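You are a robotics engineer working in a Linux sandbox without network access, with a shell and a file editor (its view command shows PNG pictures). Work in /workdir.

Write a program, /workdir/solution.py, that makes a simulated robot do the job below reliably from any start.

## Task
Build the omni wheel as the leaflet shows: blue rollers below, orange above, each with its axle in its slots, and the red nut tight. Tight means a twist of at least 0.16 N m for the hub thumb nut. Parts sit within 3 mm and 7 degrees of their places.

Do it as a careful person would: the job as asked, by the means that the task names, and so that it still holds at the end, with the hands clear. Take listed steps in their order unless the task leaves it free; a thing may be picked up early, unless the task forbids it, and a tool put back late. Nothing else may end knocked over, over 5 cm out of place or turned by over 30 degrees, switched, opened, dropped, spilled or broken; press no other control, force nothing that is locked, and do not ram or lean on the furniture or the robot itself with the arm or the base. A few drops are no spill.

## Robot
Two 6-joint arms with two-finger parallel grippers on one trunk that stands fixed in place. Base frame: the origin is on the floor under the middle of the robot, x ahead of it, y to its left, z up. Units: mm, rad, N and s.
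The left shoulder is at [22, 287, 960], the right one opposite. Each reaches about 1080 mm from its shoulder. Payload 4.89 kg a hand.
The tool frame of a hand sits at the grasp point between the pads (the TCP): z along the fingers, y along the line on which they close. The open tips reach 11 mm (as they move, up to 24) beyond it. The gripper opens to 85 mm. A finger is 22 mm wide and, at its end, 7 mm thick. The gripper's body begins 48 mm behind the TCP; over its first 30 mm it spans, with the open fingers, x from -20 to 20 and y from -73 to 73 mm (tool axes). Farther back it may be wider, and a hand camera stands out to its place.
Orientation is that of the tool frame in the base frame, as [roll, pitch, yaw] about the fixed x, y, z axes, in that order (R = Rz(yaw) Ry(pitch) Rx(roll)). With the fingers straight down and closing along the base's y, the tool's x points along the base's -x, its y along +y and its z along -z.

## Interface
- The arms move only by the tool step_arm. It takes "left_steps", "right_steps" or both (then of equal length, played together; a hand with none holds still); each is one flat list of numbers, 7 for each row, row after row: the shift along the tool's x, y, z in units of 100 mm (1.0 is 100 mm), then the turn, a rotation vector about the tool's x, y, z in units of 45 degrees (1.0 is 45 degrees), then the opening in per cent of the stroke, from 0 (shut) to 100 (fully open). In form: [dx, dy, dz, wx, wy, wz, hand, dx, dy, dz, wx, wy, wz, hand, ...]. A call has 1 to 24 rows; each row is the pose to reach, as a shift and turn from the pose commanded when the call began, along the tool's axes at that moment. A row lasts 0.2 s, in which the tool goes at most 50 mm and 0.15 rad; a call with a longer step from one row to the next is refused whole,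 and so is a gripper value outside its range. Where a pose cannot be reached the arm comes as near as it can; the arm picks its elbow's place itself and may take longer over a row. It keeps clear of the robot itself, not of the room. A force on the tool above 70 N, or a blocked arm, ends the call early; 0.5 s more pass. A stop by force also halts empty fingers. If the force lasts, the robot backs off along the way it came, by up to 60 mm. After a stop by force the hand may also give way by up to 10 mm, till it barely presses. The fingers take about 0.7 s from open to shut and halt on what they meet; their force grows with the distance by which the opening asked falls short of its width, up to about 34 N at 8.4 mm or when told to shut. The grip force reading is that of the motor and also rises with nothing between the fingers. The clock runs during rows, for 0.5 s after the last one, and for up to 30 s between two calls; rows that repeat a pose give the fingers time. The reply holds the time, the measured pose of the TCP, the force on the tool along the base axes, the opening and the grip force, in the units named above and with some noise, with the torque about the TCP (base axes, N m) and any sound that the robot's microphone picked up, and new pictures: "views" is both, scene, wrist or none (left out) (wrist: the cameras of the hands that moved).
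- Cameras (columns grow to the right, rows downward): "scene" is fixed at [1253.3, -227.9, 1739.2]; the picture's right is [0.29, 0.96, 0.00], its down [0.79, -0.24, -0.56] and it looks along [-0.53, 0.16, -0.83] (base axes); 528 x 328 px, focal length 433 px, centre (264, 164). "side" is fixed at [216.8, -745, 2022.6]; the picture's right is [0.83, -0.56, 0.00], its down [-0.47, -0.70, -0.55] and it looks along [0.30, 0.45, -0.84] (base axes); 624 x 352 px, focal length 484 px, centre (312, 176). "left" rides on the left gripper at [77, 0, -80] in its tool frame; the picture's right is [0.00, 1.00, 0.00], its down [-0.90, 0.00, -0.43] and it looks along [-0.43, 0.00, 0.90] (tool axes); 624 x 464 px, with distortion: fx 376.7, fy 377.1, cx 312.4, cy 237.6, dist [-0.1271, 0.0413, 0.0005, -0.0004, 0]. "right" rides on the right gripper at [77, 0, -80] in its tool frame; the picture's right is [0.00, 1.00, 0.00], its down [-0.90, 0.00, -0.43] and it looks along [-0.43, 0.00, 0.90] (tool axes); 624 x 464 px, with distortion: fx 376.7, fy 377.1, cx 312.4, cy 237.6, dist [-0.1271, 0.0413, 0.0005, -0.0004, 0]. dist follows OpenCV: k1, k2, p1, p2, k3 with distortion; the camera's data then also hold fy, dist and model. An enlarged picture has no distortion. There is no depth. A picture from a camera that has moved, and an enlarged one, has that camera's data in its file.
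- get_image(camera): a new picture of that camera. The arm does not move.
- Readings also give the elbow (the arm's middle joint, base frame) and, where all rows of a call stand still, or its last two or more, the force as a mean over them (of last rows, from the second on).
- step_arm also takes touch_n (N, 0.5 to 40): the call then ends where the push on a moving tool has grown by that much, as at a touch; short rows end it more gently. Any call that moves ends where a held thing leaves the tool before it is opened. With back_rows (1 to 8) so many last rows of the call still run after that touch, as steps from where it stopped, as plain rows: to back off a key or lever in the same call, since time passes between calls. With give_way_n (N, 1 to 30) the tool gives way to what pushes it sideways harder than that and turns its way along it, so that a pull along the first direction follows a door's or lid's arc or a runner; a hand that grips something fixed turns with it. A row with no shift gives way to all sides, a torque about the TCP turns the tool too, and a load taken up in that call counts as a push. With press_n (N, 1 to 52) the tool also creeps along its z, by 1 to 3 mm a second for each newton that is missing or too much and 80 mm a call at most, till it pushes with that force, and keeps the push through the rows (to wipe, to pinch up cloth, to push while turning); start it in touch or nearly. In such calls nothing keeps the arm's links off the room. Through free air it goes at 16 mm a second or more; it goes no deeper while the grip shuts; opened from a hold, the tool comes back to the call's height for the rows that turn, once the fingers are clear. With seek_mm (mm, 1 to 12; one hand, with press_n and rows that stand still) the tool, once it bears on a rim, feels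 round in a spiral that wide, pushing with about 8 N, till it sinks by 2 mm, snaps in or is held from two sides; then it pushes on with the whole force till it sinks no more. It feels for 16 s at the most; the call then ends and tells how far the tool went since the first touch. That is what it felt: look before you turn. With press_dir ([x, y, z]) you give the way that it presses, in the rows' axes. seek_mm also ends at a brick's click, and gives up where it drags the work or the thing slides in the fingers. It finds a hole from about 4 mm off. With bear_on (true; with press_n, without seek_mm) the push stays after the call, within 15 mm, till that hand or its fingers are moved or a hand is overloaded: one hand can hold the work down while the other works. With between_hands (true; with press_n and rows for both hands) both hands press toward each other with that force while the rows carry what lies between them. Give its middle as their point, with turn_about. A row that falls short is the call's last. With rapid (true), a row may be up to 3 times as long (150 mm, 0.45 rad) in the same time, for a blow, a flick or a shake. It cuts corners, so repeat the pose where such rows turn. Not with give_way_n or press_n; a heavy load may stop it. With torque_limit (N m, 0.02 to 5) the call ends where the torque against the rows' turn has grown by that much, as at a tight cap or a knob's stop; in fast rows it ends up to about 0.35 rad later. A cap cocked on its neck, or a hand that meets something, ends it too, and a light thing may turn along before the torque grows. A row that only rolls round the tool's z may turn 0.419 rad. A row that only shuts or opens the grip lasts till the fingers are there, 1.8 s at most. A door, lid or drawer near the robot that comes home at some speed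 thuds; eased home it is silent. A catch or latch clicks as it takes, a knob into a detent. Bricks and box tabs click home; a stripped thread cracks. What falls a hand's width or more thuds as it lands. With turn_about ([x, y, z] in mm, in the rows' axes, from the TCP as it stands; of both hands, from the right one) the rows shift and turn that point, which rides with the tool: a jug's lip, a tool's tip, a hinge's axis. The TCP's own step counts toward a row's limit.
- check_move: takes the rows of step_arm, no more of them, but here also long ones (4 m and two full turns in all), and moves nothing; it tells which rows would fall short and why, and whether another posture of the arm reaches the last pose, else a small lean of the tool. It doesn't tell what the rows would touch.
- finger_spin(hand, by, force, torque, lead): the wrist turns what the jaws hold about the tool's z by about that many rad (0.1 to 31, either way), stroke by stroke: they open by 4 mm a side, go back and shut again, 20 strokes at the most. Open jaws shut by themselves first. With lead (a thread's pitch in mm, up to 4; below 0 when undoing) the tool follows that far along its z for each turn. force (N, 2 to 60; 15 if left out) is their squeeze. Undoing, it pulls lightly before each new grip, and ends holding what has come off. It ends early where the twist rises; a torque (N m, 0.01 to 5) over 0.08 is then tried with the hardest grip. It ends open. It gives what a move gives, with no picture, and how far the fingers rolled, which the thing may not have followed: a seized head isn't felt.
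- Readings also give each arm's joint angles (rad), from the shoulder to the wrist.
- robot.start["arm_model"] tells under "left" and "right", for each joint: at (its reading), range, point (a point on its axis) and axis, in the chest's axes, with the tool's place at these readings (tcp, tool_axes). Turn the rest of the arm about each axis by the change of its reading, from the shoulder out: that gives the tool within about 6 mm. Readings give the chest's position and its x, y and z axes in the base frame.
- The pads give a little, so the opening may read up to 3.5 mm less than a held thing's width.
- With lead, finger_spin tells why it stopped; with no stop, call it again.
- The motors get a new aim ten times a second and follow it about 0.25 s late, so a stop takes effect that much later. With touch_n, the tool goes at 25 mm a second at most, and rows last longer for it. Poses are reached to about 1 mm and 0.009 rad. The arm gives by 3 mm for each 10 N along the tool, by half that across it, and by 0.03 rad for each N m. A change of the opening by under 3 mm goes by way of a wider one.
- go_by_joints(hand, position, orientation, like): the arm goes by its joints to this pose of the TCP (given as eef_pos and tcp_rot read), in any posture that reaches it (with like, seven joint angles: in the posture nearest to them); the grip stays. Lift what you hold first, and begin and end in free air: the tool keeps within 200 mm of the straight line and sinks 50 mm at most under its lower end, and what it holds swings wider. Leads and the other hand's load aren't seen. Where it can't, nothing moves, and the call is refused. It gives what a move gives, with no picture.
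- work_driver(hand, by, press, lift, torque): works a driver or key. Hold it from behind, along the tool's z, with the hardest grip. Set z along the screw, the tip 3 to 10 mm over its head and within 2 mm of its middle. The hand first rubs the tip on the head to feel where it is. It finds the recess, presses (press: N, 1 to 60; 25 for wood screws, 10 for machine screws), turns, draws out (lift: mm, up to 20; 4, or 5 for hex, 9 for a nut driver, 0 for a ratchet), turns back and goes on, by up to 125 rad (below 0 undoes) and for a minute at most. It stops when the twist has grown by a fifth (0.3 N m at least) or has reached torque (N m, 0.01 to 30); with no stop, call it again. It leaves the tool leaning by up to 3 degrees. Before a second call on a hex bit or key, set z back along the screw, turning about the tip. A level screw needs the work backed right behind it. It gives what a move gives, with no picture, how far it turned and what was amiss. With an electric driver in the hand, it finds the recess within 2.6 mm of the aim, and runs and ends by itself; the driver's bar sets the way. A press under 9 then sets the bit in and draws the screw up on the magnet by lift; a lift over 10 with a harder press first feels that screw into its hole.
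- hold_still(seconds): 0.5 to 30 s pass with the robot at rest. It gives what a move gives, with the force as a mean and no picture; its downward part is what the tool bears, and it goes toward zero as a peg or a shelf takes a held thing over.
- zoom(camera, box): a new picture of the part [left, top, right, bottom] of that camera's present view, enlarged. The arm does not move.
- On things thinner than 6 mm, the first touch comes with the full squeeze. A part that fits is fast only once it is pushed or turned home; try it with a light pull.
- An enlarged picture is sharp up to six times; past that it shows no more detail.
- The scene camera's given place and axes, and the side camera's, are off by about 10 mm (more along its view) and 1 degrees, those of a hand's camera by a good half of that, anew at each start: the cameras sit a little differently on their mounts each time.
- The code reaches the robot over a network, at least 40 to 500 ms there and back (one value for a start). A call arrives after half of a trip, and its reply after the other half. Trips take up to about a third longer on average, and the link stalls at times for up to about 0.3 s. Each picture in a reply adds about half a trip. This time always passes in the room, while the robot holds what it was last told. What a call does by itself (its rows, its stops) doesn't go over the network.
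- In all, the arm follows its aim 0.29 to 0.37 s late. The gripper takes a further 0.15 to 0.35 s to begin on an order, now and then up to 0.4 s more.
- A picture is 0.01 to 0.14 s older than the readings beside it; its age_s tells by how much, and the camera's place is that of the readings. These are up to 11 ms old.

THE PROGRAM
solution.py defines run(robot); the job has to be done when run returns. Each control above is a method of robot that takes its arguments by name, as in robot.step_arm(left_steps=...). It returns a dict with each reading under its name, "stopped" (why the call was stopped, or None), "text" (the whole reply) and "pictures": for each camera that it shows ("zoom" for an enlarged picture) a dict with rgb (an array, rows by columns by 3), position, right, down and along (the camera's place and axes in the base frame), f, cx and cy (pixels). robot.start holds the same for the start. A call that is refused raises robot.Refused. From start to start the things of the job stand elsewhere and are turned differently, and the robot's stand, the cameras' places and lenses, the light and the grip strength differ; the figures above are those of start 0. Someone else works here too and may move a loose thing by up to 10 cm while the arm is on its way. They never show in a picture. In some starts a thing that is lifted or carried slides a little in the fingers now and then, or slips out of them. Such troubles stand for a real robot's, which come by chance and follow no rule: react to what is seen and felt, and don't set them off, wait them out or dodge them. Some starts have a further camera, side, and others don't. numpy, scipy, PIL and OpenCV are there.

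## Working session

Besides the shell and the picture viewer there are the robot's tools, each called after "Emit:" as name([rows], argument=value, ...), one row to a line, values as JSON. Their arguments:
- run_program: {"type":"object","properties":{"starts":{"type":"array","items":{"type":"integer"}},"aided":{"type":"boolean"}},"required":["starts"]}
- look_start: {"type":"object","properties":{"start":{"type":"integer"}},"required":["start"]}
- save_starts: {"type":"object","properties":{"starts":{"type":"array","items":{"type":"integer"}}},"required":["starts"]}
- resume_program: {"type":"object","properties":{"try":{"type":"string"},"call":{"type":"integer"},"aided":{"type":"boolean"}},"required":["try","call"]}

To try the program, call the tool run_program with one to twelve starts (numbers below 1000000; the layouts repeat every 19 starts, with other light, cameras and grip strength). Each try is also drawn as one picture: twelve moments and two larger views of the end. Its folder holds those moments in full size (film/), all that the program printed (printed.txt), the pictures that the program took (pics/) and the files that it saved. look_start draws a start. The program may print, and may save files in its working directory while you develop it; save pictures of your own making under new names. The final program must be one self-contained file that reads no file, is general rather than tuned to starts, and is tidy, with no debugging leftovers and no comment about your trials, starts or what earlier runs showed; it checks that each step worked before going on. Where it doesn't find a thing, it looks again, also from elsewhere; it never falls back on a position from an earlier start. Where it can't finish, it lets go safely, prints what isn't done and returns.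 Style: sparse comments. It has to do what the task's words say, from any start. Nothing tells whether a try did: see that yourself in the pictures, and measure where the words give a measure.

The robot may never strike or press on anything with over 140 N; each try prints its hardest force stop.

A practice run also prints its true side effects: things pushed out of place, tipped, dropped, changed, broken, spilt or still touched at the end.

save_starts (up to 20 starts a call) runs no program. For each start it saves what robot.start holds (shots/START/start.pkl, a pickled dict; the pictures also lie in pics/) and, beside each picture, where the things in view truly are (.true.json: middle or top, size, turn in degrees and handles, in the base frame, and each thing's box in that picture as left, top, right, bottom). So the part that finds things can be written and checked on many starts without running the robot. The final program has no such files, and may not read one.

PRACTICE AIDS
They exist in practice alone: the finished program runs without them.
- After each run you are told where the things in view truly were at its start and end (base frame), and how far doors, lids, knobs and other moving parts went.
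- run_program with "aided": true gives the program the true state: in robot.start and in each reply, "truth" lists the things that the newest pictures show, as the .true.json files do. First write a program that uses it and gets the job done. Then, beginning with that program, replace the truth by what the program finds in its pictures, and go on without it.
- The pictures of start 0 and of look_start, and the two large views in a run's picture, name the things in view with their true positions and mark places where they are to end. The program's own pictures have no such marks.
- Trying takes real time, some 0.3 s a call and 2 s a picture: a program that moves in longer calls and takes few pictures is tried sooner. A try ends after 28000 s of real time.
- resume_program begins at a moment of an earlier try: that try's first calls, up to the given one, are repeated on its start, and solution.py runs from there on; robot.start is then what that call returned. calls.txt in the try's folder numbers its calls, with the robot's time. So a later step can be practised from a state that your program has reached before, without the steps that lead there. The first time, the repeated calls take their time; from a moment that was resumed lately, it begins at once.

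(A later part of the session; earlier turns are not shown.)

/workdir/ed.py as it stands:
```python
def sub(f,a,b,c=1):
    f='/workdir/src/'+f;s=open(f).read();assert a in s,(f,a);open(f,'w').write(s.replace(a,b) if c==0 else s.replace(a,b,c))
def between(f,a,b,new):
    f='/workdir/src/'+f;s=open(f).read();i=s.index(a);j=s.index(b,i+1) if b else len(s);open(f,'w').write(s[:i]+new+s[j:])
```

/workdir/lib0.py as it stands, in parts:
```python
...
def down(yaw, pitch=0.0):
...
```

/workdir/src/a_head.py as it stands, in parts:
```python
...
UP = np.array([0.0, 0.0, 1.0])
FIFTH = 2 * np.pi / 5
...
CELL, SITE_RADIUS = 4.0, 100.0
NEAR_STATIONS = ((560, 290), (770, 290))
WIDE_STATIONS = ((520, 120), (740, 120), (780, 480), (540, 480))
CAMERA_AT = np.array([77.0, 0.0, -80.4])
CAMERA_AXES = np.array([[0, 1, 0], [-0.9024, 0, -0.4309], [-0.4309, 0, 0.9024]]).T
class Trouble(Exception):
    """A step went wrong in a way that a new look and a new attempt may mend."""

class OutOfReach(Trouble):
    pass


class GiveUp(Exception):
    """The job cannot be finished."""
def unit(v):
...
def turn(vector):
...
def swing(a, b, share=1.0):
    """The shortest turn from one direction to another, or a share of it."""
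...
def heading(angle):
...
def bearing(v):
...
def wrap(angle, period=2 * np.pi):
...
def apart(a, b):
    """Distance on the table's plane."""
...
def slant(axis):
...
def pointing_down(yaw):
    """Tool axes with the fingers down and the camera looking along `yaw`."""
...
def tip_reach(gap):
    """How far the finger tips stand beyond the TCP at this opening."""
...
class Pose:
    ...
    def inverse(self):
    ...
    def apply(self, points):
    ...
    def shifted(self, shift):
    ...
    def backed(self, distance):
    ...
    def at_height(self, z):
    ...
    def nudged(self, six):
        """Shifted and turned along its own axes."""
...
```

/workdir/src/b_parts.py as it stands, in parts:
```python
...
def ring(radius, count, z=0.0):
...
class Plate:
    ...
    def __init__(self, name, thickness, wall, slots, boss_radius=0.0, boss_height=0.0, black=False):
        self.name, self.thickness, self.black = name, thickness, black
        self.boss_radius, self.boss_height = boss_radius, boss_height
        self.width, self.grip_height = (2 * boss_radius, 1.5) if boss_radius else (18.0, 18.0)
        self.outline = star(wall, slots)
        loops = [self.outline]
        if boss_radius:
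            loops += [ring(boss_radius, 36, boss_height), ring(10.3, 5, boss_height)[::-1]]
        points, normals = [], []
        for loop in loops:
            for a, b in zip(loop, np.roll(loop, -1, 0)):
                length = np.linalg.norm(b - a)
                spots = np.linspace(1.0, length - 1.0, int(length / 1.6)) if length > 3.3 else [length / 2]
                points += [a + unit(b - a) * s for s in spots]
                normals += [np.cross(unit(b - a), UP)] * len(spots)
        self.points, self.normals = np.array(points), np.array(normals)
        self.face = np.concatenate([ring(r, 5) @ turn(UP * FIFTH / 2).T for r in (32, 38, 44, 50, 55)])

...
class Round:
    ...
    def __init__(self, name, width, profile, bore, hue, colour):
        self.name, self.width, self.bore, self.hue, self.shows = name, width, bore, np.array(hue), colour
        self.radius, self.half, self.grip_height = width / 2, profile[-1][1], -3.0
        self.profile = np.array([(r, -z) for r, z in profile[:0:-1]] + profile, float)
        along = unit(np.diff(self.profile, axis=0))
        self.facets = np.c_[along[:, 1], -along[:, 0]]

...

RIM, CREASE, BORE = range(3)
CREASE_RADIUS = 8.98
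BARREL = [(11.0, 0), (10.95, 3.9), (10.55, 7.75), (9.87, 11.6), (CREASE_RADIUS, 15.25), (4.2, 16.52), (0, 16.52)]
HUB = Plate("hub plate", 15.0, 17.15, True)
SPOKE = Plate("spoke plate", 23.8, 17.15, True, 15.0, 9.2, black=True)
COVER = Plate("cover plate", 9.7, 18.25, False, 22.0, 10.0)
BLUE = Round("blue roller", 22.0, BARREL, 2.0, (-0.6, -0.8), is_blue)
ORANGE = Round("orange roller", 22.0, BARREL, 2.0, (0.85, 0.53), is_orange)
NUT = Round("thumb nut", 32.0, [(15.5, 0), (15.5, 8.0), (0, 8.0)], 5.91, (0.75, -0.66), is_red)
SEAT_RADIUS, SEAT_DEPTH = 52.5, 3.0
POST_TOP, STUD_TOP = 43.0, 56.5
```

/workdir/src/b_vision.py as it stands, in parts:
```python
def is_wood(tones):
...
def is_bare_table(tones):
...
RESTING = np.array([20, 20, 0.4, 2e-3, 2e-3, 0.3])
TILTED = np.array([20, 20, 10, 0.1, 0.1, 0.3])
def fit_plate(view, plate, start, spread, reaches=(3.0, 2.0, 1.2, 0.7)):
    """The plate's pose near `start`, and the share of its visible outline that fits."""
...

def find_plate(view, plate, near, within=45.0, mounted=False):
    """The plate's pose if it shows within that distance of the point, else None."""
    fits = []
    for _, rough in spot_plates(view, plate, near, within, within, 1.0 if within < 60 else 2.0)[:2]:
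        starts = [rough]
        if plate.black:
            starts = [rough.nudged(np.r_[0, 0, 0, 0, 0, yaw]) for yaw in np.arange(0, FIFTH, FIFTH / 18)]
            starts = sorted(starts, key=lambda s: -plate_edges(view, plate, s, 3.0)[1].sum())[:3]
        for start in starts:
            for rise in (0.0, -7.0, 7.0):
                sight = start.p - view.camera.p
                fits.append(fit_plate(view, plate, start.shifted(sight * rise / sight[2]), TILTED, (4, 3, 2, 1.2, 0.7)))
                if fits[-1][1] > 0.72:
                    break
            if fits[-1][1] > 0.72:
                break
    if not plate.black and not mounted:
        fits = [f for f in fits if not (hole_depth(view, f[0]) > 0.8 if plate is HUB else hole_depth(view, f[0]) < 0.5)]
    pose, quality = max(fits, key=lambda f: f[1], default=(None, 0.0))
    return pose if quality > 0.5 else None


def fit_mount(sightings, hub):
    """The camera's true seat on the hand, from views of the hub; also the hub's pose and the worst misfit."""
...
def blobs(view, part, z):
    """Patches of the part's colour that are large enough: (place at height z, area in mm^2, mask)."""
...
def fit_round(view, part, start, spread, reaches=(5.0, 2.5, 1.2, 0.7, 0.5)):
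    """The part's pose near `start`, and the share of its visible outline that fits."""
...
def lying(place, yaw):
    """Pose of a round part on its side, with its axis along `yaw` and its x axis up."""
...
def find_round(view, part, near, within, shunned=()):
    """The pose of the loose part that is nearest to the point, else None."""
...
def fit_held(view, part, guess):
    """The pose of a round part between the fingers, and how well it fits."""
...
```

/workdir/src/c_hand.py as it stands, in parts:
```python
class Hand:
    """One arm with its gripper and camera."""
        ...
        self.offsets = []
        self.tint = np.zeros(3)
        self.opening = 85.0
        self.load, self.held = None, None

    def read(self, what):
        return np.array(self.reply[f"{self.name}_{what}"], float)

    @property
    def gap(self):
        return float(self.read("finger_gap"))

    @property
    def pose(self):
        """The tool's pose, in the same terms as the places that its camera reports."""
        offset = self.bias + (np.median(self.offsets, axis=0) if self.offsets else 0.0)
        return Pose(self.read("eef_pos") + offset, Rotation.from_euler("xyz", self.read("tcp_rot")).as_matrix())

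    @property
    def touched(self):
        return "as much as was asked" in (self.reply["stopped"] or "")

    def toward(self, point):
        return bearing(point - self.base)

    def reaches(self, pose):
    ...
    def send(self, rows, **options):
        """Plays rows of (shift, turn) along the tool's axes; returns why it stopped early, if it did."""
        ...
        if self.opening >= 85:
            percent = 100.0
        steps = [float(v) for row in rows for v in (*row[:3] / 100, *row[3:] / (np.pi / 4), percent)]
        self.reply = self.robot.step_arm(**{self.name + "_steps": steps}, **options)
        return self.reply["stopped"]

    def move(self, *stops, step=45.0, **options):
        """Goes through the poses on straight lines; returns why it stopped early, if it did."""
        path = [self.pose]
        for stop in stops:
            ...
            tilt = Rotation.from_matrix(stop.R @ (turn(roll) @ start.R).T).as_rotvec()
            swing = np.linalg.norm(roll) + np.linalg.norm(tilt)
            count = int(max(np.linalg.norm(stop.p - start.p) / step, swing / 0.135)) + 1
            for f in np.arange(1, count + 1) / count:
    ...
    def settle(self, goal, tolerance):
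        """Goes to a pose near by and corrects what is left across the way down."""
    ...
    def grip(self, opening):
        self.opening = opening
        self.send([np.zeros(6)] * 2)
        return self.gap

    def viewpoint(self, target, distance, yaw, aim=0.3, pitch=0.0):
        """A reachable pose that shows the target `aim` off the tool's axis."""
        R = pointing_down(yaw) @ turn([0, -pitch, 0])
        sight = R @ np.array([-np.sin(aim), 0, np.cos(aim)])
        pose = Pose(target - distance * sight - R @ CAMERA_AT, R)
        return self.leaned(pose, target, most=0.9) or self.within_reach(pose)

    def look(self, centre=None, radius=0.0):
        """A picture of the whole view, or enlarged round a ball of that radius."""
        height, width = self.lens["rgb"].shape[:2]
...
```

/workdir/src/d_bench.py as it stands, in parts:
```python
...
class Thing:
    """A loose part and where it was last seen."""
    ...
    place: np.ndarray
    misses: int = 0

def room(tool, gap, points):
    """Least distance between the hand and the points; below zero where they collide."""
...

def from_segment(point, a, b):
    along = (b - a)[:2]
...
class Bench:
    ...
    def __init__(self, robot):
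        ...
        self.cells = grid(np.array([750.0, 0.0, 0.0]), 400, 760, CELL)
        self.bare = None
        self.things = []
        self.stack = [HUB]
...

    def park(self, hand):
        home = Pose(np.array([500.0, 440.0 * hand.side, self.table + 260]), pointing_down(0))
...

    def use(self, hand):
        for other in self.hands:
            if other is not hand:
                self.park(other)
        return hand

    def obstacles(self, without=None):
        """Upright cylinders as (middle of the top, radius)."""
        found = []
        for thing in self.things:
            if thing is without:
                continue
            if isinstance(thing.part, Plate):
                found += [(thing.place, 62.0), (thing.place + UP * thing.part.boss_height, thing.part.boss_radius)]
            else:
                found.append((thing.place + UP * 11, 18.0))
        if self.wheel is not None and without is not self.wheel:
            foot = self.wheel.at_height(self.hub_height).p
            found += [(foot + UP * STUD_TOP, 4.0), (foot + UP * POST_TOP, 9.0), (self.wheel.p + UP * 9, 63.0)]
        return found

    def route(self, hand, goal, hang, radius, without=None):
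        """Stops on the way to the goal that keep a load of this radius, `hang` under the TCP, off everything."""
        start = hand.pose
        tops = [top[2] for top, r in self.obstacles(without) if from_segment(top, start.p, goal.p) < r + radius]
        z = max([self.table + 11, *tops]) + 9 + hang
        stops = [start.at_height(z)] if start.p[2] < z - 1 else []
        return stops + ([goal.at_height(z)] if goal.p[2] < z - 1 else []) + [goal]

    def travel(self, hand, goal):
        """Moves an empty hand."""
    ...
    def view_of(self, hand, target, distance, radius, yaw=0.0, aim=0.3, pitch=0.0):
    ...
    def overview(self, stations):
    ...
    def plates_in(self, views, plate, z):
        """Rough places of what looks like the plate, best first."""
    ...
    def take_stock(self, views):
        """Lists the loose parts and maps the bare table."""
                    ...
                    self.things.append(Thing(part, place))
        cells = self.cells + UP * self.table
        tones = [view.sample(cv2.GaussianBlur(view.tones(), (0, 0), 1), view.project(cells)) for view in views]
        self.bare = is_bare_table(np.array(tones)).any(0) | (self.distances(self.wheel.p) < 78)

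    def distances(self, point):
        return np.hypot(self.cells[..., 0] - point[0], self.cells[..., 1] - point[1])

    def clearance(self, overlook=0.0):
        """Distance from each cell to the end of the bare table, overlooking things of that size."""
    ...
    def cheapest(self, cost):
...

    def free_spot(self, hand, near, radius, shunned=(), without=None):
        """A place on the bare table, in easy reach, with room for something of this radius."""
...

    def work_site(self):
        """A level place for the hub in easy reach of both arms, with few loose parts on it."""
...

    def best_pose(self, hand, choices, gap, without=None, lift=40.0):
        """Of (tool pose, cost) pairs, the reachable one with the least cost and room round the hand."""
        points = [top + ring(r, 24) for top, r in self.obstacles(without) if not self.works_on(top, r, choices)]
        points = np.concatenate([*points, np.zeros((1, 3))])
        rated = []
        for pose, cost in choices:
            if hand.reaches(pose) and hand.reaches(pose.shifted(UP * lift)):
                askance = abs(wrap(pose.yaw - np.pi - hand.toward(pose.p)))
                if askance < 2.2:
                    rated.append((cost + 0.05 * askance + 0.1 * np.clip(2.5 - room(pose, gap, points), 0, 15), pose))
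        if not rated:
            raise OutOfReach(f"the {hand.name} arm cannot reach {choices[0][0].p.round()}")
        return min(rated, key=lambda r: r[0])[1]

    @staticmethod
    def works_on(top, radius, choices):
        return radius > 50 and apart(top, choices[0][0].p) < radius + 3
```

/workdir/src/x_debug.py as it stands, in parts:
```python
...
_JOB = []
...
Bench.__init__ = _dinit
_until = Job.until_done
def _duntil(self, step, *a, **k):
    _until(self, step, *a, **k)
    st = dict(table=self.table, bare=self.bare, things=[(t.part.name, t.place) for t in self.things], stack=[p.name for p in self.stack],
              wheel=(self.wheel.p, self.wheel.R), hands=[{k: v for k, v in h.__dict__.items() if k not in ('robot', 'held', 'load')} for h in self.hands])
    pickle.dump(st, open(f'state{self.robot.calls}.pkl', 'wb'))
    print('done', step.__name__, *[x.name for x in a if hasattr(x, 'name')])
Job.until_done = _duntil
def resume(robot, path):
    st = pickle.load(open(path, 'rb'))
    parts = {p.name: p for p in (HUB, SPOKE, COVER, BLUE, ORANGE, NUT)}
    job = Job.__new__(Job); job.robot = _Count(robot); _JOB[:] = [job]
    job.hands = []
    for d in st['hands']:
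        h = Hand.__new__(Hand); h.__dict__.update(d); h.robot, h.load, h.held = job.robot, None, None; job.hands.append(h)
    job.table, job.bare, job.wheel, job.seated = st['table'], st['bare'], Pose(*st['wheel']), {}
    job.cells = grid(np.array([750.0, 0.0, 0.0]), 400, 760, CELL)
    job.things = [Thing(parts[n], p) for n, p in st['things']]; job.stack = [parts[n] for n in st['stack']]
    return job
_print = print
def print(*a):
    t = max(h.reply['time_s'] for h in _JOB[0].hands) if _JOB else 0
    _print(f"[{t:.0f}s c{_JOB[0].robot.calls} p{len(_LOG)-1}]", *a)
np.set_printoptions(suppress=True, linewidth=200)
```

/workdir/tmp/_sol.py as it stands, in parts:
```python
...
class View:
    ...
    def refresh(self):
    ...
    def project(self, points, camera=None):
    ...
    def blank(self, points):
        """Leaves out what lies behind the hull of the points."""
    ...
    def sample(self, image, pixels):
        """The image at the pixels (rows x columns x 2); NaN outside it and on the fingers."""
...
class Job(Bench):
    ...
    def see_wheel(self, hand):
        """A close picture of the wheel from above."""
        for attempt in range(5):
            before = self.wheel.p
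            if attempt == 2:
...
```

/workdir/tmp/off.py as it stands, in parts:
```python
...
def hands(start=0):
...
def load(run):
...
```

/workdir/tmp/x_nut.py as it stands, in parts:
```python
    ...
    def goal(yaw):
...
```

View /workdir/tmp/m1.png

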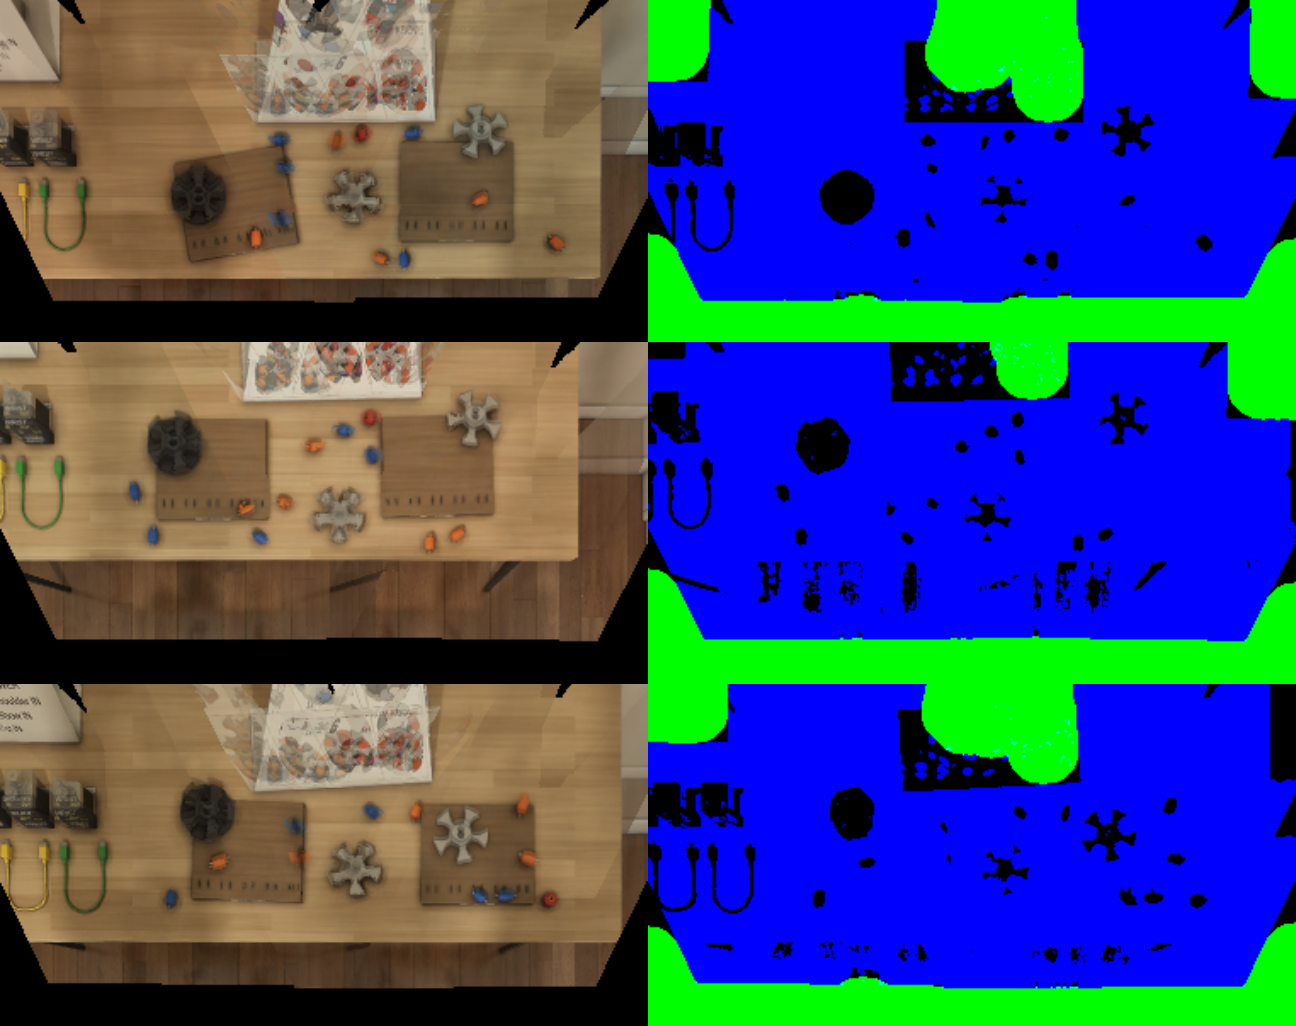

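```bash
cd /workdir && cp -r src tmp/src_v1 && cat > src/e_job.py <<'E'
def along_axis(part_pose, yaw, height):
    """A tool pose that points down a part's axis, with the TCP at `height` over the part's origin."""
    axis = part_pose.axis * np.sign(part_pose.axis[2])
    return Pose(part_pose.p + height * axis, swing(UP, axis) @ pointing_down(yaw))


def grasps(part, pose, toward, table):
    """Ways to take hold of a part, as (tool pose, cost)."""
    tip = tip_reach(part.width)
    found = []
    if part in ROLLERS or slant(pose.axis) > 1.0:
        for axis in (pose.axis, -pose.axis):
            for roll in np.arange(-0.4, 0.41, 0.1):
                for pitch in np.arange(-0.5, 0.51, 0.1):
                    R = pointing_down(bearing(axis)) @ turn([roll, 0, 0]) @ turn([0, pitch, 0])
                    low = 11 * abs(R[2, 0]) + (part.width / 2 + 13) * abs(R[2, 1])
                    depth = np.clip(pose.p[2] - table - 2.5 - low, 3.0, 7.0)
                    skew = abs(R[:, 2] @ axis) if part in ROLLERS else abs(abs(R[:, 2] @ axis) - 0.4)
                    found.append((Pose(pose.p + R[:, 2] * (depth - tip), R), 0.6 * abs(roll) + skew + 0.3 * abs(pitch)))
        return found
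    for yaw in toward + np.arange(-5, 6) * 0.39:
        for pitch in np.arange(-0.45, 0.46, 0.05):
            tips = along_axis(pose, yaw, part.grip_height + 11 * abs(np.sin(pitch)))
            tool = tips.nudged(np.r_[0, 0, 0, 0, pitch, 0]).backed(tip)
            found.append((tool, abs(pitch) + 2 * abs(tool.R[2, 1]) + 2 * max(slant(tool.axis) - 0.3, 0)))
    return found


def nearest_turned(choices, tool):
    """The choices, with a cost for turning away from the tool's pose."""
    return [(pose, cost + 0.5 * np.linalg.norm(pose.R - tool.R)) for pose, cost in choices]


class Watcher(Bench):
    """Finds and measures the parts."""

    def calibrate(self, hand, near):
        """Finds how the camera sits on the hand; returns the hub's pose, or None if no hub shows there."""
        sightings = []
        for yaw, distance, aim, pitch in CALIBRATION_VIEWS:
            view = self.view_of(hand, near, distance, 90 if sightings else 110, yaw, aim, pitch)
            pose = find_plate(view, HUB, near)
            if pose is None:
                return None
            sightings.append((view, pose))
            near = pose.p
        mount, pose, misfit = fit_mount(sightings, sightings[0][1])
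        if misfit > 0.3:
            return None
        hand.mount, hand.calibrated = mount, True
        return pose

    def survey(self):
        """Finds the hub, calibrates both hand cameras on it and lists the loose parts."""
        for stations in (NEAR_STATIONS, WIDE_STATIONS):
            views = self.overview(stations)
            for place in self.plates_in(views, HUB, self.table + HUB.thickness)[:3]:
                for hand in self.hands:
                    pose = self.wheel if hand.calibrated else self.calibrate(hand, place)
                    if pose is None:
                        break
                    if self.wheel is not None and apart(pose.p, self.wheel.p) < 5:
                        hand.bias += self.wheel.p - pose.p
                    else:
                        self.wheel = pose
                    place = pose.p
                else:
                    self.table = self.wheel.p[2] - HUB.thickness
                    for view in views:
                        view.refresh()
                    self.take_stock(views)
                    return True
        raise Trouble("the hub plate does not show")

    def wheel_in(self, view, within=45.0, spread=TILTED):
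        """Measures the wheel's top plate anew, if the picture shows it."""
        foot = self.wheel.backed(-self.top.boss_height - 4)
        view.blank(np.r_[foot.apply(ring(9, 5)), self.hub.apply(ring(9, 5, POST_TOP))])
        pose, quality = fit_plate(view, self.top, self.wheel, spread)
        if quality < 0.5:
            view.refresh()
            pose = find_plate(view, self.top, self.wheel.p, within, unlike_hub=self.top is not HUB)
        if pose is not None:
            self.wheel = pose
        return pose is not None

    def see_wheel(self, hand):
        """A close picture of the wheel from above."""
        for attempt in range(5):
            if attempt in (1, 3) and not seen:
                self.wheel_in(self.view_of(hand, self.wheel.p, 380, 240), 150.0)
            if attempt == 4 and not seen:
                for place in self.plates_in(self.overview(WIDE_STATIONS), self.top, self.wheel.p[2])[:1]:
                    self.wheel = Pose(place, self.wheel.R)
            before = self.wheel.p
            view = self.view_of(hand, before, 215, 84, yaw=0.7 * (attempt == 2), aim=0.22, pitch=-0.1)
            seen = self.wheel_in(view)
            if seen and apart(before, self.wheel.p) < 14:
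                return view
        raise Trouble("the wheel does not show")

    def part_in(self, view, part, near, within):
        """The part's pose if it shows near the point, or on top of something there."""
        if part is HUB:
            return self.hub if self.wheel_in(view, within) else None
        for lift in range(0, 61, 15):
            if isinstance(part, Plate):
                pose = find_plate(view, part, near + UP * lift, within, unlike_hub=self.top is not HUB)
            else:
                pose = find_round(view, part, near + UP * lift, within, self.seated[part])
            if pose is not None:
                return pose
        return None

    def locate(self, hand, thing):
        """The pose of a loose part, looked for where it was last seen and then round about."""
        radius = thing.part.span + 27
        for wide, yaw in ((False, 0.0), (True, 0.0), (True, 0.9)):
            view = self.view_of(hand, thing.place, 320 if wide else 150 + radius, radius + 115 * wide, yaw)
            pose = self.part_in(view, thing.part, thing.place, 130.0 if wide else 30.0)
            if pose is not None:
                thing.place = pose.p
                return pose
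        self.things.remove(thing)
        raise Trouble(f"the {thing.part.name} is not where it was")

    def next_thing(self, part):
        """The handiest loose part of its kind."""
        for stations in (None, NEAR_STATIONS, WIDE_STATIONS):
            if stations:
                self.take_stock(self.overview(stations))
            found = [thing for thing in self.things if thing.part is part]
            if found:
                thing = min(found, key=lambda t: apart(t.place, self.wheel.p) + 300 * t.tries
                            + 250 * (self.hand_for(t.place) is not self.active))
                thing.tries += 1
                return thing
        self.things.append(Thing(part, self.wheel.p))
        raise Trouble(f"no loose {part.name} shows")

    def measure_held(self, view, hand):
        """Measures how the part lies in the fingers, and then the wheel behind it."""
        part, guess, before = hand.load, view.tool @ hand.held, self.wheel.p
        if isinstance(part, Plate):
            pose, quality = fit_plate(view, part, guess, TILTED, (4, 3, 2, 1.2, 0.7))
        else:
            pose, quality = fit_held(view, part, guess)
        if quality < 0.5:
            raise Trouble(f"the {part.name} has shifted in the fingers")
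        hand.held = view.tool.inverse() @ pose
        view.blank(pose.apply(part.hull))
        if not self.wheel_in(view, spread=RESTING) or apart(self.wheel.p, before) > 10:
            raise Trouble("the wheel has moved")


class Handler(Watcher):
    """Picks parts up, carries them and sets them down."""

    def close_on(self, hand, part, grasp):
        hand.settle(grasp.backed(22), 1.2)
        hand.move(grasp, step=4.0, touch_n=4.0)
        short = (grasp.p - hand.pose.p) @ grasp.axis
        if short > 4.5:
            raise Trouble(f"the fingers met something {short:.0f} mm above the {part.name}")
        hand.shut_on(part)

    def pick(self, hand, thing, pose=None, spare=12.0):
        """Grasps a part, after a last look from close by, and checks that it is held."""
        part = thing.part
        pose = pose or self.locate(hand, thing)
        hand.opening = part.width + spare
        for _ in range(4):
            grasp = self.best_pose(hand, grasps(part, pose, hand.toward(pose.p), self.table), hand.opening, thing)
            self.travel(hand, grasp.backed(28))
            before, pose = pose, self.part_in(hand.look(pose.p, part.span + 13), part, pose.p, 25.0)
            if pose is None:
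                raise Trouble(f"the {part.name} has moved")
            thing.place = pose.p
            if np.linalg.norm(pose.p - before.p) < 5:
                break
        choices = nearest_turned(grasps(part, pose, hand.toward(pose.p), self.table), grasp)
        self.close_on(hand, part, self.best_pose(hand, choices, hand.opening, thing))
        hand.load, hand.held = part, hand.pose.inverse() @ pose
        hand.held.p[1] = 0.0
        if thing in self.things:
            self.things.remove(thing)

    def carry(self, hand, goal):
        """Takes the held part to a pose of the tool."""
        hang = np.linalg.norm(hand.held.p) + hand.load.rest + 3
        hand.check_load(hand.move(*self.route(hand, goal, hang, max(hand.load.span + 12, 45)), step=30.0))

    def let_go(self, hand, spare):
        """Opens and draws back; returns where the part was left."""
        pose = hand.pose @ hand.held
        hand.grip(hand.load.width + spare)
        hand.load = None
        hand.move(hand.pose.backed(30), step=10.0)
        return pose

    def set_down(self, hand, spot):
        """Lowers the held part on to a place on the table, the way up that it rests best."""
        part = hand.load
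        now = (hand.pose @ hand.held).axis
        R = swing(now, unit(now * [1, 1, 0]) if part in ROLLERS else UP * -np.sign(hand.held.axis[2])) @ hand.pose.R
        R = swing(R[:, 2], -UP, 1 - 0.5 / max(slant(R[:, 2]), 0.5)) @ R
        choices = []
        for spin in np.arange(-8, 8) * np.pi / 8:
            spun = turn(UP * spin) @ R
            choices.append((Pose(spot + UP * part.rest - spun @ hand.held.p, spun), 0.15 * abs(spin)))
        tool = self.best_pose(hand, choices, part.width + 10)
        self.carry(hand, tool.shifted(UP * 12))
        hand.check_load(hand.move(tool.shifted(UP * -6), step=2.5, touch_n=3.0))
        pose = self.let_go(hand, 10.0)
        if part is HUB:
            self.wheel = pose.backed(-self.rise)
        else:
            self.things.append(Thing(part, pose.p))

    def set_aside(self, hand, shunned=()):
        if hand.load is HUB:
            self.set_down(hand, self.work_site())
        else:
            self.set_down(hand, self.free_spot(hand, hand.load.span + 4, [(self.wheel.p, SITE_RADIUS), *shunned]))

    def recover(self, hand):
        """Leaves the hand empty and clear of the work."""
        if hand.holds:
            hand.check_load(hand.move(hand.pose.shifted(UP * 15), step=10.0))
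            self.set_aside(hand)
        elif hand.load:
            fallen = (hand.pose @ hand.held).at_height(self.table + hand.load.rest + 2).p
            if hand.load is HUB:
                self.wheel = Pose(fallen + UP * (self.rise - 2), self.wheel.R)
            else:
                self.things.append(Thing(hand.load, fallen))
            hand.load = None
        if hand.opening == 0:
            hand.grip(hand.gap + 9)
        if hand.pose.p[2] < self.table + 110:
            hand.move(hand.pose.backed(15), hand.pose.backed(15).at_height(self.table + 130), step=15.0)

    def clear_off(self):
        """Leaves both hands empty and away from the wheel."""
        for hand in sorted(self.hands, key=lambda hand: hand is not self.active):
            for attempt in range(3):
                try:
                    if attempt == 2 and hand.holds:
                        hand.move(hand.pose.at_height(self.table + 20), step=3.0, touch_n=3.0)
                        self.let_go(hand, 10.0)
                    self.recover(hand)
                    self.park(hand)
                    break
                except Trouble as trouble:
                    print(f"While clearing off: {trouble}.")


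class Job(Handler):
    """The steps of the leaflet. Each does one piece of work a call, and returns True once it finds all of it done."""

    tightened = False

    def until_done(self, step, *args):
        troubles = 0
        for _ in range(40):
            try:
                if troubles:
                    self.recover(self.active)
                if step(*args):
                    return
            except (Trouble, ValueError) as trouble:
                troubles += 1
                if troubles > 10:
                    raise GiveUp(str(trouble))
                print(f"Trying again: {trouble}.")
        raise GiveUp("the attempts led nowhere")

    def wheel_in_reach(self):
        """Brings the wheel to level table where both arms reach all round it."""
        level = slant(self.wheel.axis) < 0.03
        if level and max(apart(hand.base, self.wheel.p) for hand in self.hands) < 832:
            return True
        site = self.work_site()
        if level and apart(site, self.wheel.p) < 20:
            return True
        for thing in self.things:
            if apart(thing.place, site) < SITE_RADIUS:
                hand = self.hand_for(thing.place)
                self.pick(hand, thing)
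                self.set_aside(hand, [(site, SITE_RADIUS)])
                return False
        hand = self.hand_for(self.wheel.p)
        self.see_wheel(hand)
        self.pick(hand, Thing(HUB, self.hub.p), self.hub)
        self.set_down(hand, site)
        self.see_wheel(hand)
        return False

    def seat(self, k):
        """Pose of a roller in pocket k of the top plate."""
        return self.wheel @ lying(SEAT_RADIUS * heading(k * FIFTH) - SEAT_DEPTH * UP, k * FIFTH + np.pi / 2)

    def inspect(self, hand, part):
        """The empty pockets, and the poses of rollers that lie on the wheel but not in their slots."""
        view = self.see_wheel(hand)
        empty, askew = list(range(5)), []
        self.seated[part] = []
        for place, area, _ in blobs(view, part, self.wheel.p[2]):
            if apart(place, self.wheel.p) > 72 or area < 250:
                continue
            k = min(range(5), key=lambda k: apart(self.seat(k).p, place))
            seat = self.seat(k)
            pose, quality = fit_round(view, part, seat, (3, 6, 6, 0.3, 0.1))
            ends = seat.inverse().apply(pose.apply(np.array([-20 * UP, 20 * UP])))
            trace("pocket", k, ends - [[0, 0, -20], [0, 0, 20]], quality)
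            if k in empty and quality > 0.5 and np.abs(ends[:, 1]).max() < 1.4 and abs(ends[:, 2].mean()) < 1.5:
                empty.remove(k)
                self.seated[part].append(seat.p)
            else:
                askew.append(find_round(view, part, place, 8.0) or pose)
        return empty, askew

    def roller_tools(self, hand, k):
        """Tool poses that put the held roller into pocket k, as (pose, cost)."""
        seat, held = self.seat(k), hand.held
        found = []
        for axis in (seat.axis, -seat.axis):
            R = pointing_down(bearing(axis))
            now = R @ held.axis
            R = swing(now * np.sign(now @ axis), axis) @ R
            for roll in np.arange(-0.2, 0.21, 0.025):
                rolled = turn(axis * roll) @ R
                found.append((Pose(seat.p - rolled @ held.p, rolled), abs(roll)))
        return found

    def insert_roller(self, hand, empty):
        part = hand.load
        k = min(empty, key=lambda k: apart(self.seat(k).p, hand.base))
        for attempt in range(4):
            if abs(hand.held.axis[2]) > 0.3:
                self.set_aside(hand)
                return
            if attempt == 0:
                tool = self.best_pose(hand, self.roller_tools(hand, k), 28.0, lift=20.0)
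            self.carry(hand, tool.shifted(UP * 16))
            self.measure_held(hand.look((self.seat(k).p + self.wheel.p) / 2, 62), hand)
            if abs(hand.held.axis[2]) > 0.3:
                continue
            tool = self.best_pose(hand, nearest_turned(self.roller_tools(hand, k), tool), 28.0, lift=20.0)
            hand.settle(tool.shifted(UP * 8), 0.6)
            hand.check_load(hand.move(tool.shifted(UP * -1.5), step=1.5, touch_n=8.0))
            trace("down", hand.pose.p - tool.p, hand.read("wrist_force"), hand.held.p, hand.held.axis)
            if hand.pose.p[2] - tool.p[2] < 2.5:
                self.let_go(hand, 6.0)
                return
        raise Trouble(f"the {part.name} does not go into its slots")

    def rollers_in(self, part):
        hand = self.hand_for(self.wheel.p)
        empty, askew = self.inspect(hand, part)
        if not self.wheel_in_reach():
            return False
        if askew:
            self.pick(hand, Thing(part, askew[0].p), askew[0], 8.0)
        elif empty:
            thing = self.next_thing(part)
            hand = self.hand_for(thing.place)
            self.pick(hand, thing)
        else:
            return True
        self.insert_roller(hand, empty)
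        return False

    def post_tools(self, hand):
        """Tool poses at which the held plate rests on the stack, or the nut on the stud's thread, as (pose, cost)."""
        part = hand.load
        height = NUT_START - self.rise if part is NUT else part.thickness
        twist = FIFTH / 2 if part is SPOKE else 0.0
        places = [self.wheel @ Pose(UP * height, turn(UP * (twist + k * FIFTH))) for k in range(5)]
        return [(place @ hand.held.inverse(), 0.0) for place in places]

    def mount(self, hand):
        """Lowers the held plate or nut over the wheel's post and leaves it there."""
        part = hand.load
        tool = self.best_pose(hand, self.post_tools(hand), part.width, lift=70.0)
        for _ in range(3):
            clear = self.hub.p[2] + STUD_TOP + part.rest - (tool @ hand.held).p[2]
            # From here the camera sees the wheel past the rim of what the hand holds.
            lookout = Pose(self.wheel.p - tool.R @ [80.0, 0.0, 135.0], tool.R)
            self.carry(hand, lookout.at_height(max(lookout.p[2], tool.p[2] + clear + 12)))
            self.measure_held(hand.look(), hand)
            tool = min(nearest_turned(self.post_tools(hand), tool), key=lambda choice: choice[1])[0]
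            self.carry(hand, tool.shifted(UP * (clear + 9)))
            hand.settle(tool.shifted(UP * (clear + 3)), 0.6)
            hand.check_load(hand.move(tool.shifted(UP * -4), step=2.0, touch_n=8.0))
            trace("mount", hand.pose.p - tool.p, hand.held.p, hand.held.axis, hand.touched)
            if hand.pose.p[2] - tool.p[2] > 2.0:
                hand.send([np.zeros(6)] * 2, press_n=12.0, seek_mm=3.0, press_dir=list(-hand.pose.R[2]))
                trace("seek", hand.pose.p - tool.p, hand.reply)
                hand.check_load(hand.move(hand.pose.at_height(tool.p[2] - 4), step=2.0, touch_n=8.0))
                trace("mount", hand.pose.p - tool.p, hand.touched)
            if abs(hand.pose.p[2] - tool.p[2]) <= 2.0:
                self.things.append(Thing(part, self.let_go(hand, 12.0).p))
                return
        raise Trouble(f"the {part.name} does not go on to the post")

    def plate_seated(self, thing):
        """Checks a plate that lies on the wheel, and takes it off again if it is not down on the stack."""
        hand = self.hand_for(thing.place)
        pose = self.locate(hand, thing)
        trace("plate", self.wheel.inverse().apply(pose.p), np.degrees(wrap(pose.yaw - self.wheel.yaw, FIFTH)), pose.axis)
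        if abs(pose.p[2] - self.wheel.p[2] - thing.part.thickness) < 1.8 and slant(pose.axis) < 0.025:
            self.things.remove(thing)
            self.stack.append(thing.part)
            self.wheel = pose
            return True
        self.pick(hand, thing, pose)
        self.set_aside(hand)
        return False

    def layer(self, roller, plate):
        """Five rollers in their slots, and the plate that closes the slots."""
        for thing in self.things:
            if thing.part is plate and apart(thing.place, self.wheel.p) < 100:
                return self.plate_seated(thing)
        if self.rollers_in(roller):
            thing = self.next_thing(plate)
            hand = self.hand_for(thing.place)
            self.pick(hand, thing)
            self.mount(hand)
        return False

    def regrip_nut(self, hand):
        hand.grip(NUT.width + 12)
        hand.roll(wrap(hand.pose.yaw - np.pi - hand.toward(hand.pose.p)) - STROKE / 2)
        hand.shut_on(NUT)

    def screw_down(self, hand, nut):
        """Turns the nut stroke by stroke until it bears. The push keeps the wheel from spinning along."""
        hand.opening = NUT.width + 12
        grasp = Pose(nut.p + UP * (tip_reach(NUT.width) + NUT.grip_height), pointing_down(hand.toward(nut.p) + STROKE / 2))
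        self.travel(hand, grasp.backed(28))
        self.close_on(hand, NUT, grasp)
        for _ in range(11):
            stopped = hand.roll(STROKE, press_n=10.0, torque_limit=0.25)
            trace("stroke", hand.pose.p - grasp.p, wrap(hand.pose.yaw - np.pi - hand.toward(hand.pose.p)), hand.read("ft_torque"), hand.reply)
            self.regrip_nut(hand)
            if stopped:
                break
        self.tightened = self.tighten(hand)
        hand.grip(NUT.width + 12)
        hand.move(hand.pose.backed(30), step=10.0)

    def tighten(self, hand):
        """Turns in small steps, bearing down hard, until the wrist has felt the twist twice running."""
        push = dict(press_n=25.0, bear_on=True)
        hand.send([np.zeros(6)] * 8, **push)
        twists = [0.0]
        for _ in range(30):
            hand.roll(0.02, **push)
            twists.append(hand.read("ft_torque")[2])
            if min(twists[-2:]) > TIGHT:
                trace("twists", twists)
                return True
        trace("twists", twists)
        return False

    def nut_on(self):
        thing = self.next_thing(NUT)
        hand = self.hand_for(thing.place)
        pose = self.locate(hand, thing)
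        height = pose.p[2] - self.wheel.p[2] - COVER.boss_height - NUT.rest
        trace("nut", pose.p - self.wheel.p, height, pose.axis)
        if -3 < height < 11 and slant(pose.axis) < 0.2:
            if self.tightened and height < 2.0:
                return True
            self.screw_down(hand, pose)
            return False
        self.tightened = False
        if apart(pose.p, self.wheel.p) < 70 or self.wheel_in_reach():
            self.pick(hand, thing, pose)
            if slant(hand.held.axis) > 0.3 or apart(pose.p, self.wheel.p) < 70:
                self.set_aside(hand)
            else:
                self.mount(hand)
        return False


def run(robot):
    job = Job(robot)
    steps = [
        ("finding the parts", job.survey),
        ("the blue rollers and the spoke plate", job.layer, BLUE, SPOKE),
        ("the orange rollers and the cover", job.layer, ORANGE, COVER),
        ("the nut", job.nut_on),
    ]
    try:
        while steps:
            job.until_done(*steps[0][1:])
            steps.pop(0)
        print("The wheel is built and its nut is tight.")
    except GiveUp as reason:
        print(f"Not done: {'; '.join(step[0] for step in steps)} ({reason}).")
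    finally:
        job.clear_off()
E
python3 - <<'E'
import sys;sys.path.insert(0,'/workdir')
from ed import *
sub('e_job.py',"        for attempt in range(5):\n            if attempt in (1, 3)","        seen = False\n        for attempt in range(5):\n            if attempt in (1, 3)")
sub('a_head.py',"CAMERA_AT =","CALIBRATION_VIEWS = ((-1.3, 240, 0.3, 0), (0, 300, 0.445, 0.4), (0, 230, 0.2, 0), (1.3, 240, 0.3, 0))\nSTROKE = 5.2\nTIGHT = 0.3  # N m; the job asks for 0.16\nCAMERA_AT =")
sub('a_head.py',"class OutOfReach(Trouble):\n    pass\n\n\n","")
sub('b_parts.py',"""        self.width, self.grip_height = (2 * boss_radius, 1.5) if boss_radius else (18.0, 18.0)
""","""        self.width, self.grip_height = (2 * boss_radius, 1.5) if boss_radius else (STUD_WIDTH, POST_TOP + 2)
        self.span, self.rest = 63.0, thickness
        self.hull = np.r_[ring(self.span, 30), ring(self.span, 30, -thickness)]
""")
sub('b_parts.py',"""        self.radius, self.half, self.grip_height = width / 2, profile[-1][1], -3.0
""","""        self.half, self.grip_height = profile[-1][1], -3.0
        self.span, self.rest = 18.0, min(width / 2, self.half)
        self.hull = np.concatenate([ring(width / 2 + 1, 12, z) for z in (-self.half - 0.5, self.half + 0.5)])
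""")
sub('b_parts.py',"SEAT_RADIUS, SEAT_DEPTH = 52.5, 3.0\nPOST_TOP, STUD_TOP = 43.0, 56.5\n","ROLLERS = (BLUE, ORANGE)\n")
sub('b_parts.py',"RIM, CREASE, BORE = range(3)\n","SEAT_RADIUS, SEAT_DEPTH = 52.5, 3.0\nPOST_TOP, STUD_TOP, NUT_START, STUD_WIDTH = 43.0, 56.5, 59.5, 8.0\nRIM, CREASE, BORE = range(3)\n")
sub('b_vision.py',"mounted=False","unlike_hub=False")
sub('b_vision.py',"not mounted","not unlike_hub")
sub('c_hand.py',"""        self.reply = self.robot.step_arm(**{self.name + "_steps": steps}, **options)
""","""        try:
            self.reply = self.robot.step_arm(**{self.name + "_steps": steps}, **options)
        except self.robot.Refused as refusal:
            raise Trouble(f"a move was refused: {refusal}")
""")
sub('c_hand.py',"""    def toward(self""","""    @property
    def holds(self):
        return self.load is not None and self.gap > self.load.width - 5

    def check_load(self, stopped):
        if not self.holds or stopped and not self.touched:
            raise Trouble(f"trouble with the {self.load.name}: {stopped or 'it left the fingers'}")

    def toward(self""")
sub('c_hand.py',"""        self.send([np.zeros(6)] * 2)
        return self.gap
""","""        self.send([np.zeros(6)] * 2)

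    def shut_on(self, part):
        self.grip(0)
        if not part.width - 4.5 < self.gap < part.width + 2.5:
            raise Trouble(f"the fingers shut to {self.gap:.0f} mm on the {part.name}")

    def roll(self, angle, **options):
        \"\"\"Turns about the tool's z, clockwise as seen from above.\"\"\"
        angles = np.linspace(0, angle, int(abs(angle) / 0.405) + 2)[1:]
        return self.send([np.r_[np.zeros(5), a] for a in (*angles, angle)], **options)
""")
sub('c_hand.py',"            swing = np.linalg.norm(roll) + np.linalg.norm(tilt)\n            count = int(max(np.linalg.norm(stop.p - start.p) / step, swing / 0.135)) + 1","            angle = np.linalg.norm(roll) + np.linalg.norm(tilt)\n            count = int(max(np.linalg.norm(stop.p - start.p) / step, angle / 0.135)) + 1")
sub('d_bench.py',"misses: int = 0","tries: int = 0")
between('d_bench.py',"        self.bare = None\n","    def park","""        self.bare, self.leaflet = None, np.zeros((0, 3))
        self.things = []
        self.stack, self.seated = [HUB], {BLUE: [], ORANGE: [], NUT: []}
        self.wheel = None
        self.active = self.hands[0]

    @property
    def top(self):
        return self.stack[-1]

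    @property
    def rise(self):
        return sum(plate.thickness for plate in self.stack[1:])

    @property
    def hub(self):
        \"\"\"The hub plate's pose; `wheel` is that of the plate on top.\"\"\"
        return self.wheel.backed(self.rise)

    def hand_for(self, point):
        \"\"\"The hand that is at work, if the point lies handy for it, else the nearer one.\"\"\"
        if apart(self.active.base, point) < 840 and point[1] * self.active.side > -130:
            return self.active
        return min(self.hands, key=lambda hand: apart(hand.base, point))

""")
between('d_bench.py',"    def use(self","    def travel",'''    def use(self, hand):
        for other in self.hands:
            if other is not hand:
                self.park(other)
        self.active = hand
        return hand

    def obstacles(self, without=None):
        """Upright cylinders as (middle of the top, radius)."""
        found = []
        for thing in self.things:
            if thing is without:
                continue
            if isinstance(thing.part, Plate):
                found += [(thing.place, 62.0), (thing.place + UP * thing.part.boss_height, thing.part.boss_radius)]
            else:
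                found.append((thing.place + UP * 11, 18.0))
        if self.wheel is not None and self.active.load is not HUB:
            found += [(self.hub.p + UP * STUD_TOP, 4.0), (self.hub.p + UP * POST_TOP, 9.0), (self.wheel.p + UP * 9, 63.0)]
        return found

    def route(self, hand, goal, hang, radius):
        """Stops on the way to the goal that keep a load of this radius, `hang` under the TCP, off everything."""
        start = hand.pose
        tops = [top[2] for top, r in self.obstacles() if from_segment(top, start.p, goal.p) < r + radius]
        z = max([self.table + 11, *tops]) + 9 + hang
        stops = [start.at_height(z)] if start.p[2] < z - 1 else []
        return stops + ([goal.at_height(z)] if goal.p[2] < z - 1 else []) + [goal]

''')
between('d_bench.py',"        cells = self.cells + UP","    def distances",'''        cells = self.cells + UP * self.table
        tones = np.array([v.sample(cv2.GaussianBlur(v.tones(), (0, 0), 1), v.project(cells)) for v in views])
        self.bare = is_bare_table(tones).any(0) | (self.distances(self.wheel.p) < 78)
        self.leaflet = leaning_sheet(cells, ~is_wood(tones).any(0) & (cells[..., 0] > self.wheel.p[0]))

''')
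sub('d_bench.py',"def from_segment(",'''def leaning_sheet(cells, covered):
    """Points on a sheet that leans back from the near edge of any wide patch of covered table."""
    covered = cv2.morphologyEx(np.uint8(covered), cv2.MORPH_CLOSE, np.ones((3, 9), np.uint8))
    wide = cv2.morphologyEx(covered, cv2.MORPH_OPEN, np.ones((1, int(220 / CELL) | 1), np.uint8))
    feet = [cells[wide[:, j].argmax(), j] for j in range(0, wide.shape[1], 4) if wide[:, j].any()]
    return np.array([foot + (0.55 * h, 0, h) for foot in feet for h in range(0, 200, 12)]).reshape(-1, 3)


def from_segment(''')
between('d_bench.py',"    def free_spot","    def work_site",'''    def free_spot(self, hand, radius, shunned):
        """A place on the bare table, near the hand and in easy reach, with room for something of this radius."""
        space = self.clearance(12.0)
        for top, r in [*self.obstacles(), *shunned]:
            space = np.minimum(space, self.distances(top) - r)
        too_far = np.maximum(self.distances(hand.base) - 840, 0)
        return self.cheapest(self.distances(hand.pose.p) + 20 * np.maximum(radius + 30 - space, 0) + 5 * too_far)

''')
between('d_bench.py',"    def best_pose","",'''    def best_pose(self, hand, choices, gap, without=None, lift=40.0):
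        """Of (tool pose, cost) pairs, the reachable one with the least cost and room round the hand."""
        place = choices[0][0].p
        points = [top + ring(r, 24) for top, r in self.obstacles(without) if r < 50 or apart(top, place) > r + 3]
        points = np.concatenate([*points, self.leaflet])
        points = np.r_[points[np.linalg.norm(points - place, axis=1) < 250], np.zeros((1, 3))]
        rated = []
        for pose, cost in choices:
            askance = abs(wrap(pose.yaw - np.pi - hand.toward(pose.p)))
            if askance < 2.5 and hand.reaches(pose) and hand.reaches(pose.shifted(UP * lift)):
                rated.append((cost + 0.05 * askance + 0.1 * np.clip(2.5 - room(pose, gap, points), 0, 15), pose))
        if not rated:
            raise Trouble(f"the {hand.name} arm cannot reach {place.round()}")
        return min(rated, key=lambda r: r[0])[1]


''')
between('x_debug.py',"_until = Job","_print = print",'''_until = Job.until_done
def _duntil(self, step, *a, **k):
    _until(self, step, *a, **k)
    print('done', step.__name__, *[x.name for x in a if hasattr(x, 'name')])
Job.until_done = _duntil
def _fmt(x):
    if isinstance(x, dict):
        return str({k: v for k, v in x.items() if not k.startswith(('left', 'right', 'chest', 'stopped in')) and k not in ('text', 'pictures', 'time_s') and v is not None})[:260]
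    if isinstance(x, (np.ndarray, list, float, np.floating)):
        return ' '.join(str(np.round(x, 2)).split())
    return str(x)
def trace(*a):
    t = max(h.reply['time_s'] for h in _JOB[0].hands)
    with open('trace.txt', 'a') as f:
        f.write(f"[{t:.0f}s c{_JOB[0].robot.calls} p{len(_LOG)-1}] " + ' '.join(_fmt(x) for x in a) + '\\n')
_send = Hand.send
def _dsend(self, rows, **o):
    r = _send(self, rows, **o)
    odd = {k: v for k, v in self.reply.items() if not k.startswith(('left', 'right', 'chest', 'stopped')) and k not in ('text', 'pictures', 'time_s') and v is not None}
    if odd or r and not self.touched: trace('  !', self.name, str(r)[:150], odd)
    return r
Hand.send = _dsend
for _n in ('pick', 'set_down', 'recover', 'take_stock'):
    def _wrap(f, n):
        def g(self, *a, **k):
            if n == 'pick': trace('pick', a[0].name, a[1].part.name, a[1].place.round())
            if n == 'set_down': trace('set_down', a[0].load.name, a[1].round())
            r = f(self, *a, **k)
            if n == 'pick': trace('  held', a[0].held.p, a[0].held.axis, a[0].gap, 'tool', a[0].pose.axis)
            if n == 'take_stock': trace('stock', self.wheel.p, [], *[f"{t.part.name[:3]}{t.place[:2].astype(int)}" for t in self.things], 'leaflet', self.leaflet[np.abs(self.leaflet[:, 1]) < 100][:1])
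            return r
        return g
    setattr(Job, _n, _wrap(getattr(Job, _n), _n))
''')
sub('x_debug.py','''    _print(f"[{t:.0f}s c{_JOB[0].robot.calls} p{len(_LOG)-1}]", *a)''','''    trace('#', *a); _print(f"[{t:.0f}s]", *[str(x)[:90] for x in a]) if 'done' != a[0] else None''')
E
cat > tmp/x_norollers.py <<'E'


def _rollers(self, part):
    self.see_wheel(self.hand_for(self.wheel.p))
    return self.wheel_in_reach()
Job.rollers_in = _rollers
_tight = Job.tighten
def _tighten(self, hand):
    ok = _tight(self, hand)
    push = dict(press_n=25.0, bear_on=True); tw = []
    if ok and not hasattr(self, 'tested'):
        self.tested = True
        way = 1 if self.hands[0].mount[0] > 0 else -1
        for _ in range(14):
            hand.roll(0.02 * way, **push); tw.append(hand.read('ft_torque')[2])
        trace('on', way, tw)
        return way > 0
    return ok
Job.tighten = _tighten
E
./mk.sh src/x_debug.py tmp/x_norollers.py; tail -n 3 src/d_bench.py | cat -A | tail -n 3 | cut -c1-60; python3 -c "import pyflakes" ; python3 tmp/t9.py | head -2
```

```text
1535 solution.py
        return min(rated, key=lambda r: r[0])[1]$
$
$
010_start4 15 spoke plate 0.91 [ 0.8 -0.1 89.9] wheel 0.0 [0. 0. 0.] 0.0 103
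010_start4 20 cover plate 0.93 [-1.4  1.5 52.1] wheel 0.84 [ 0.04 -0.18 -0.03] -0.0 155Traceback (most recent call last):
  File "<string>", line 1, in <module>
    import pyflakes
ModuleNotFoundError: No module named 'pyflakes'
```

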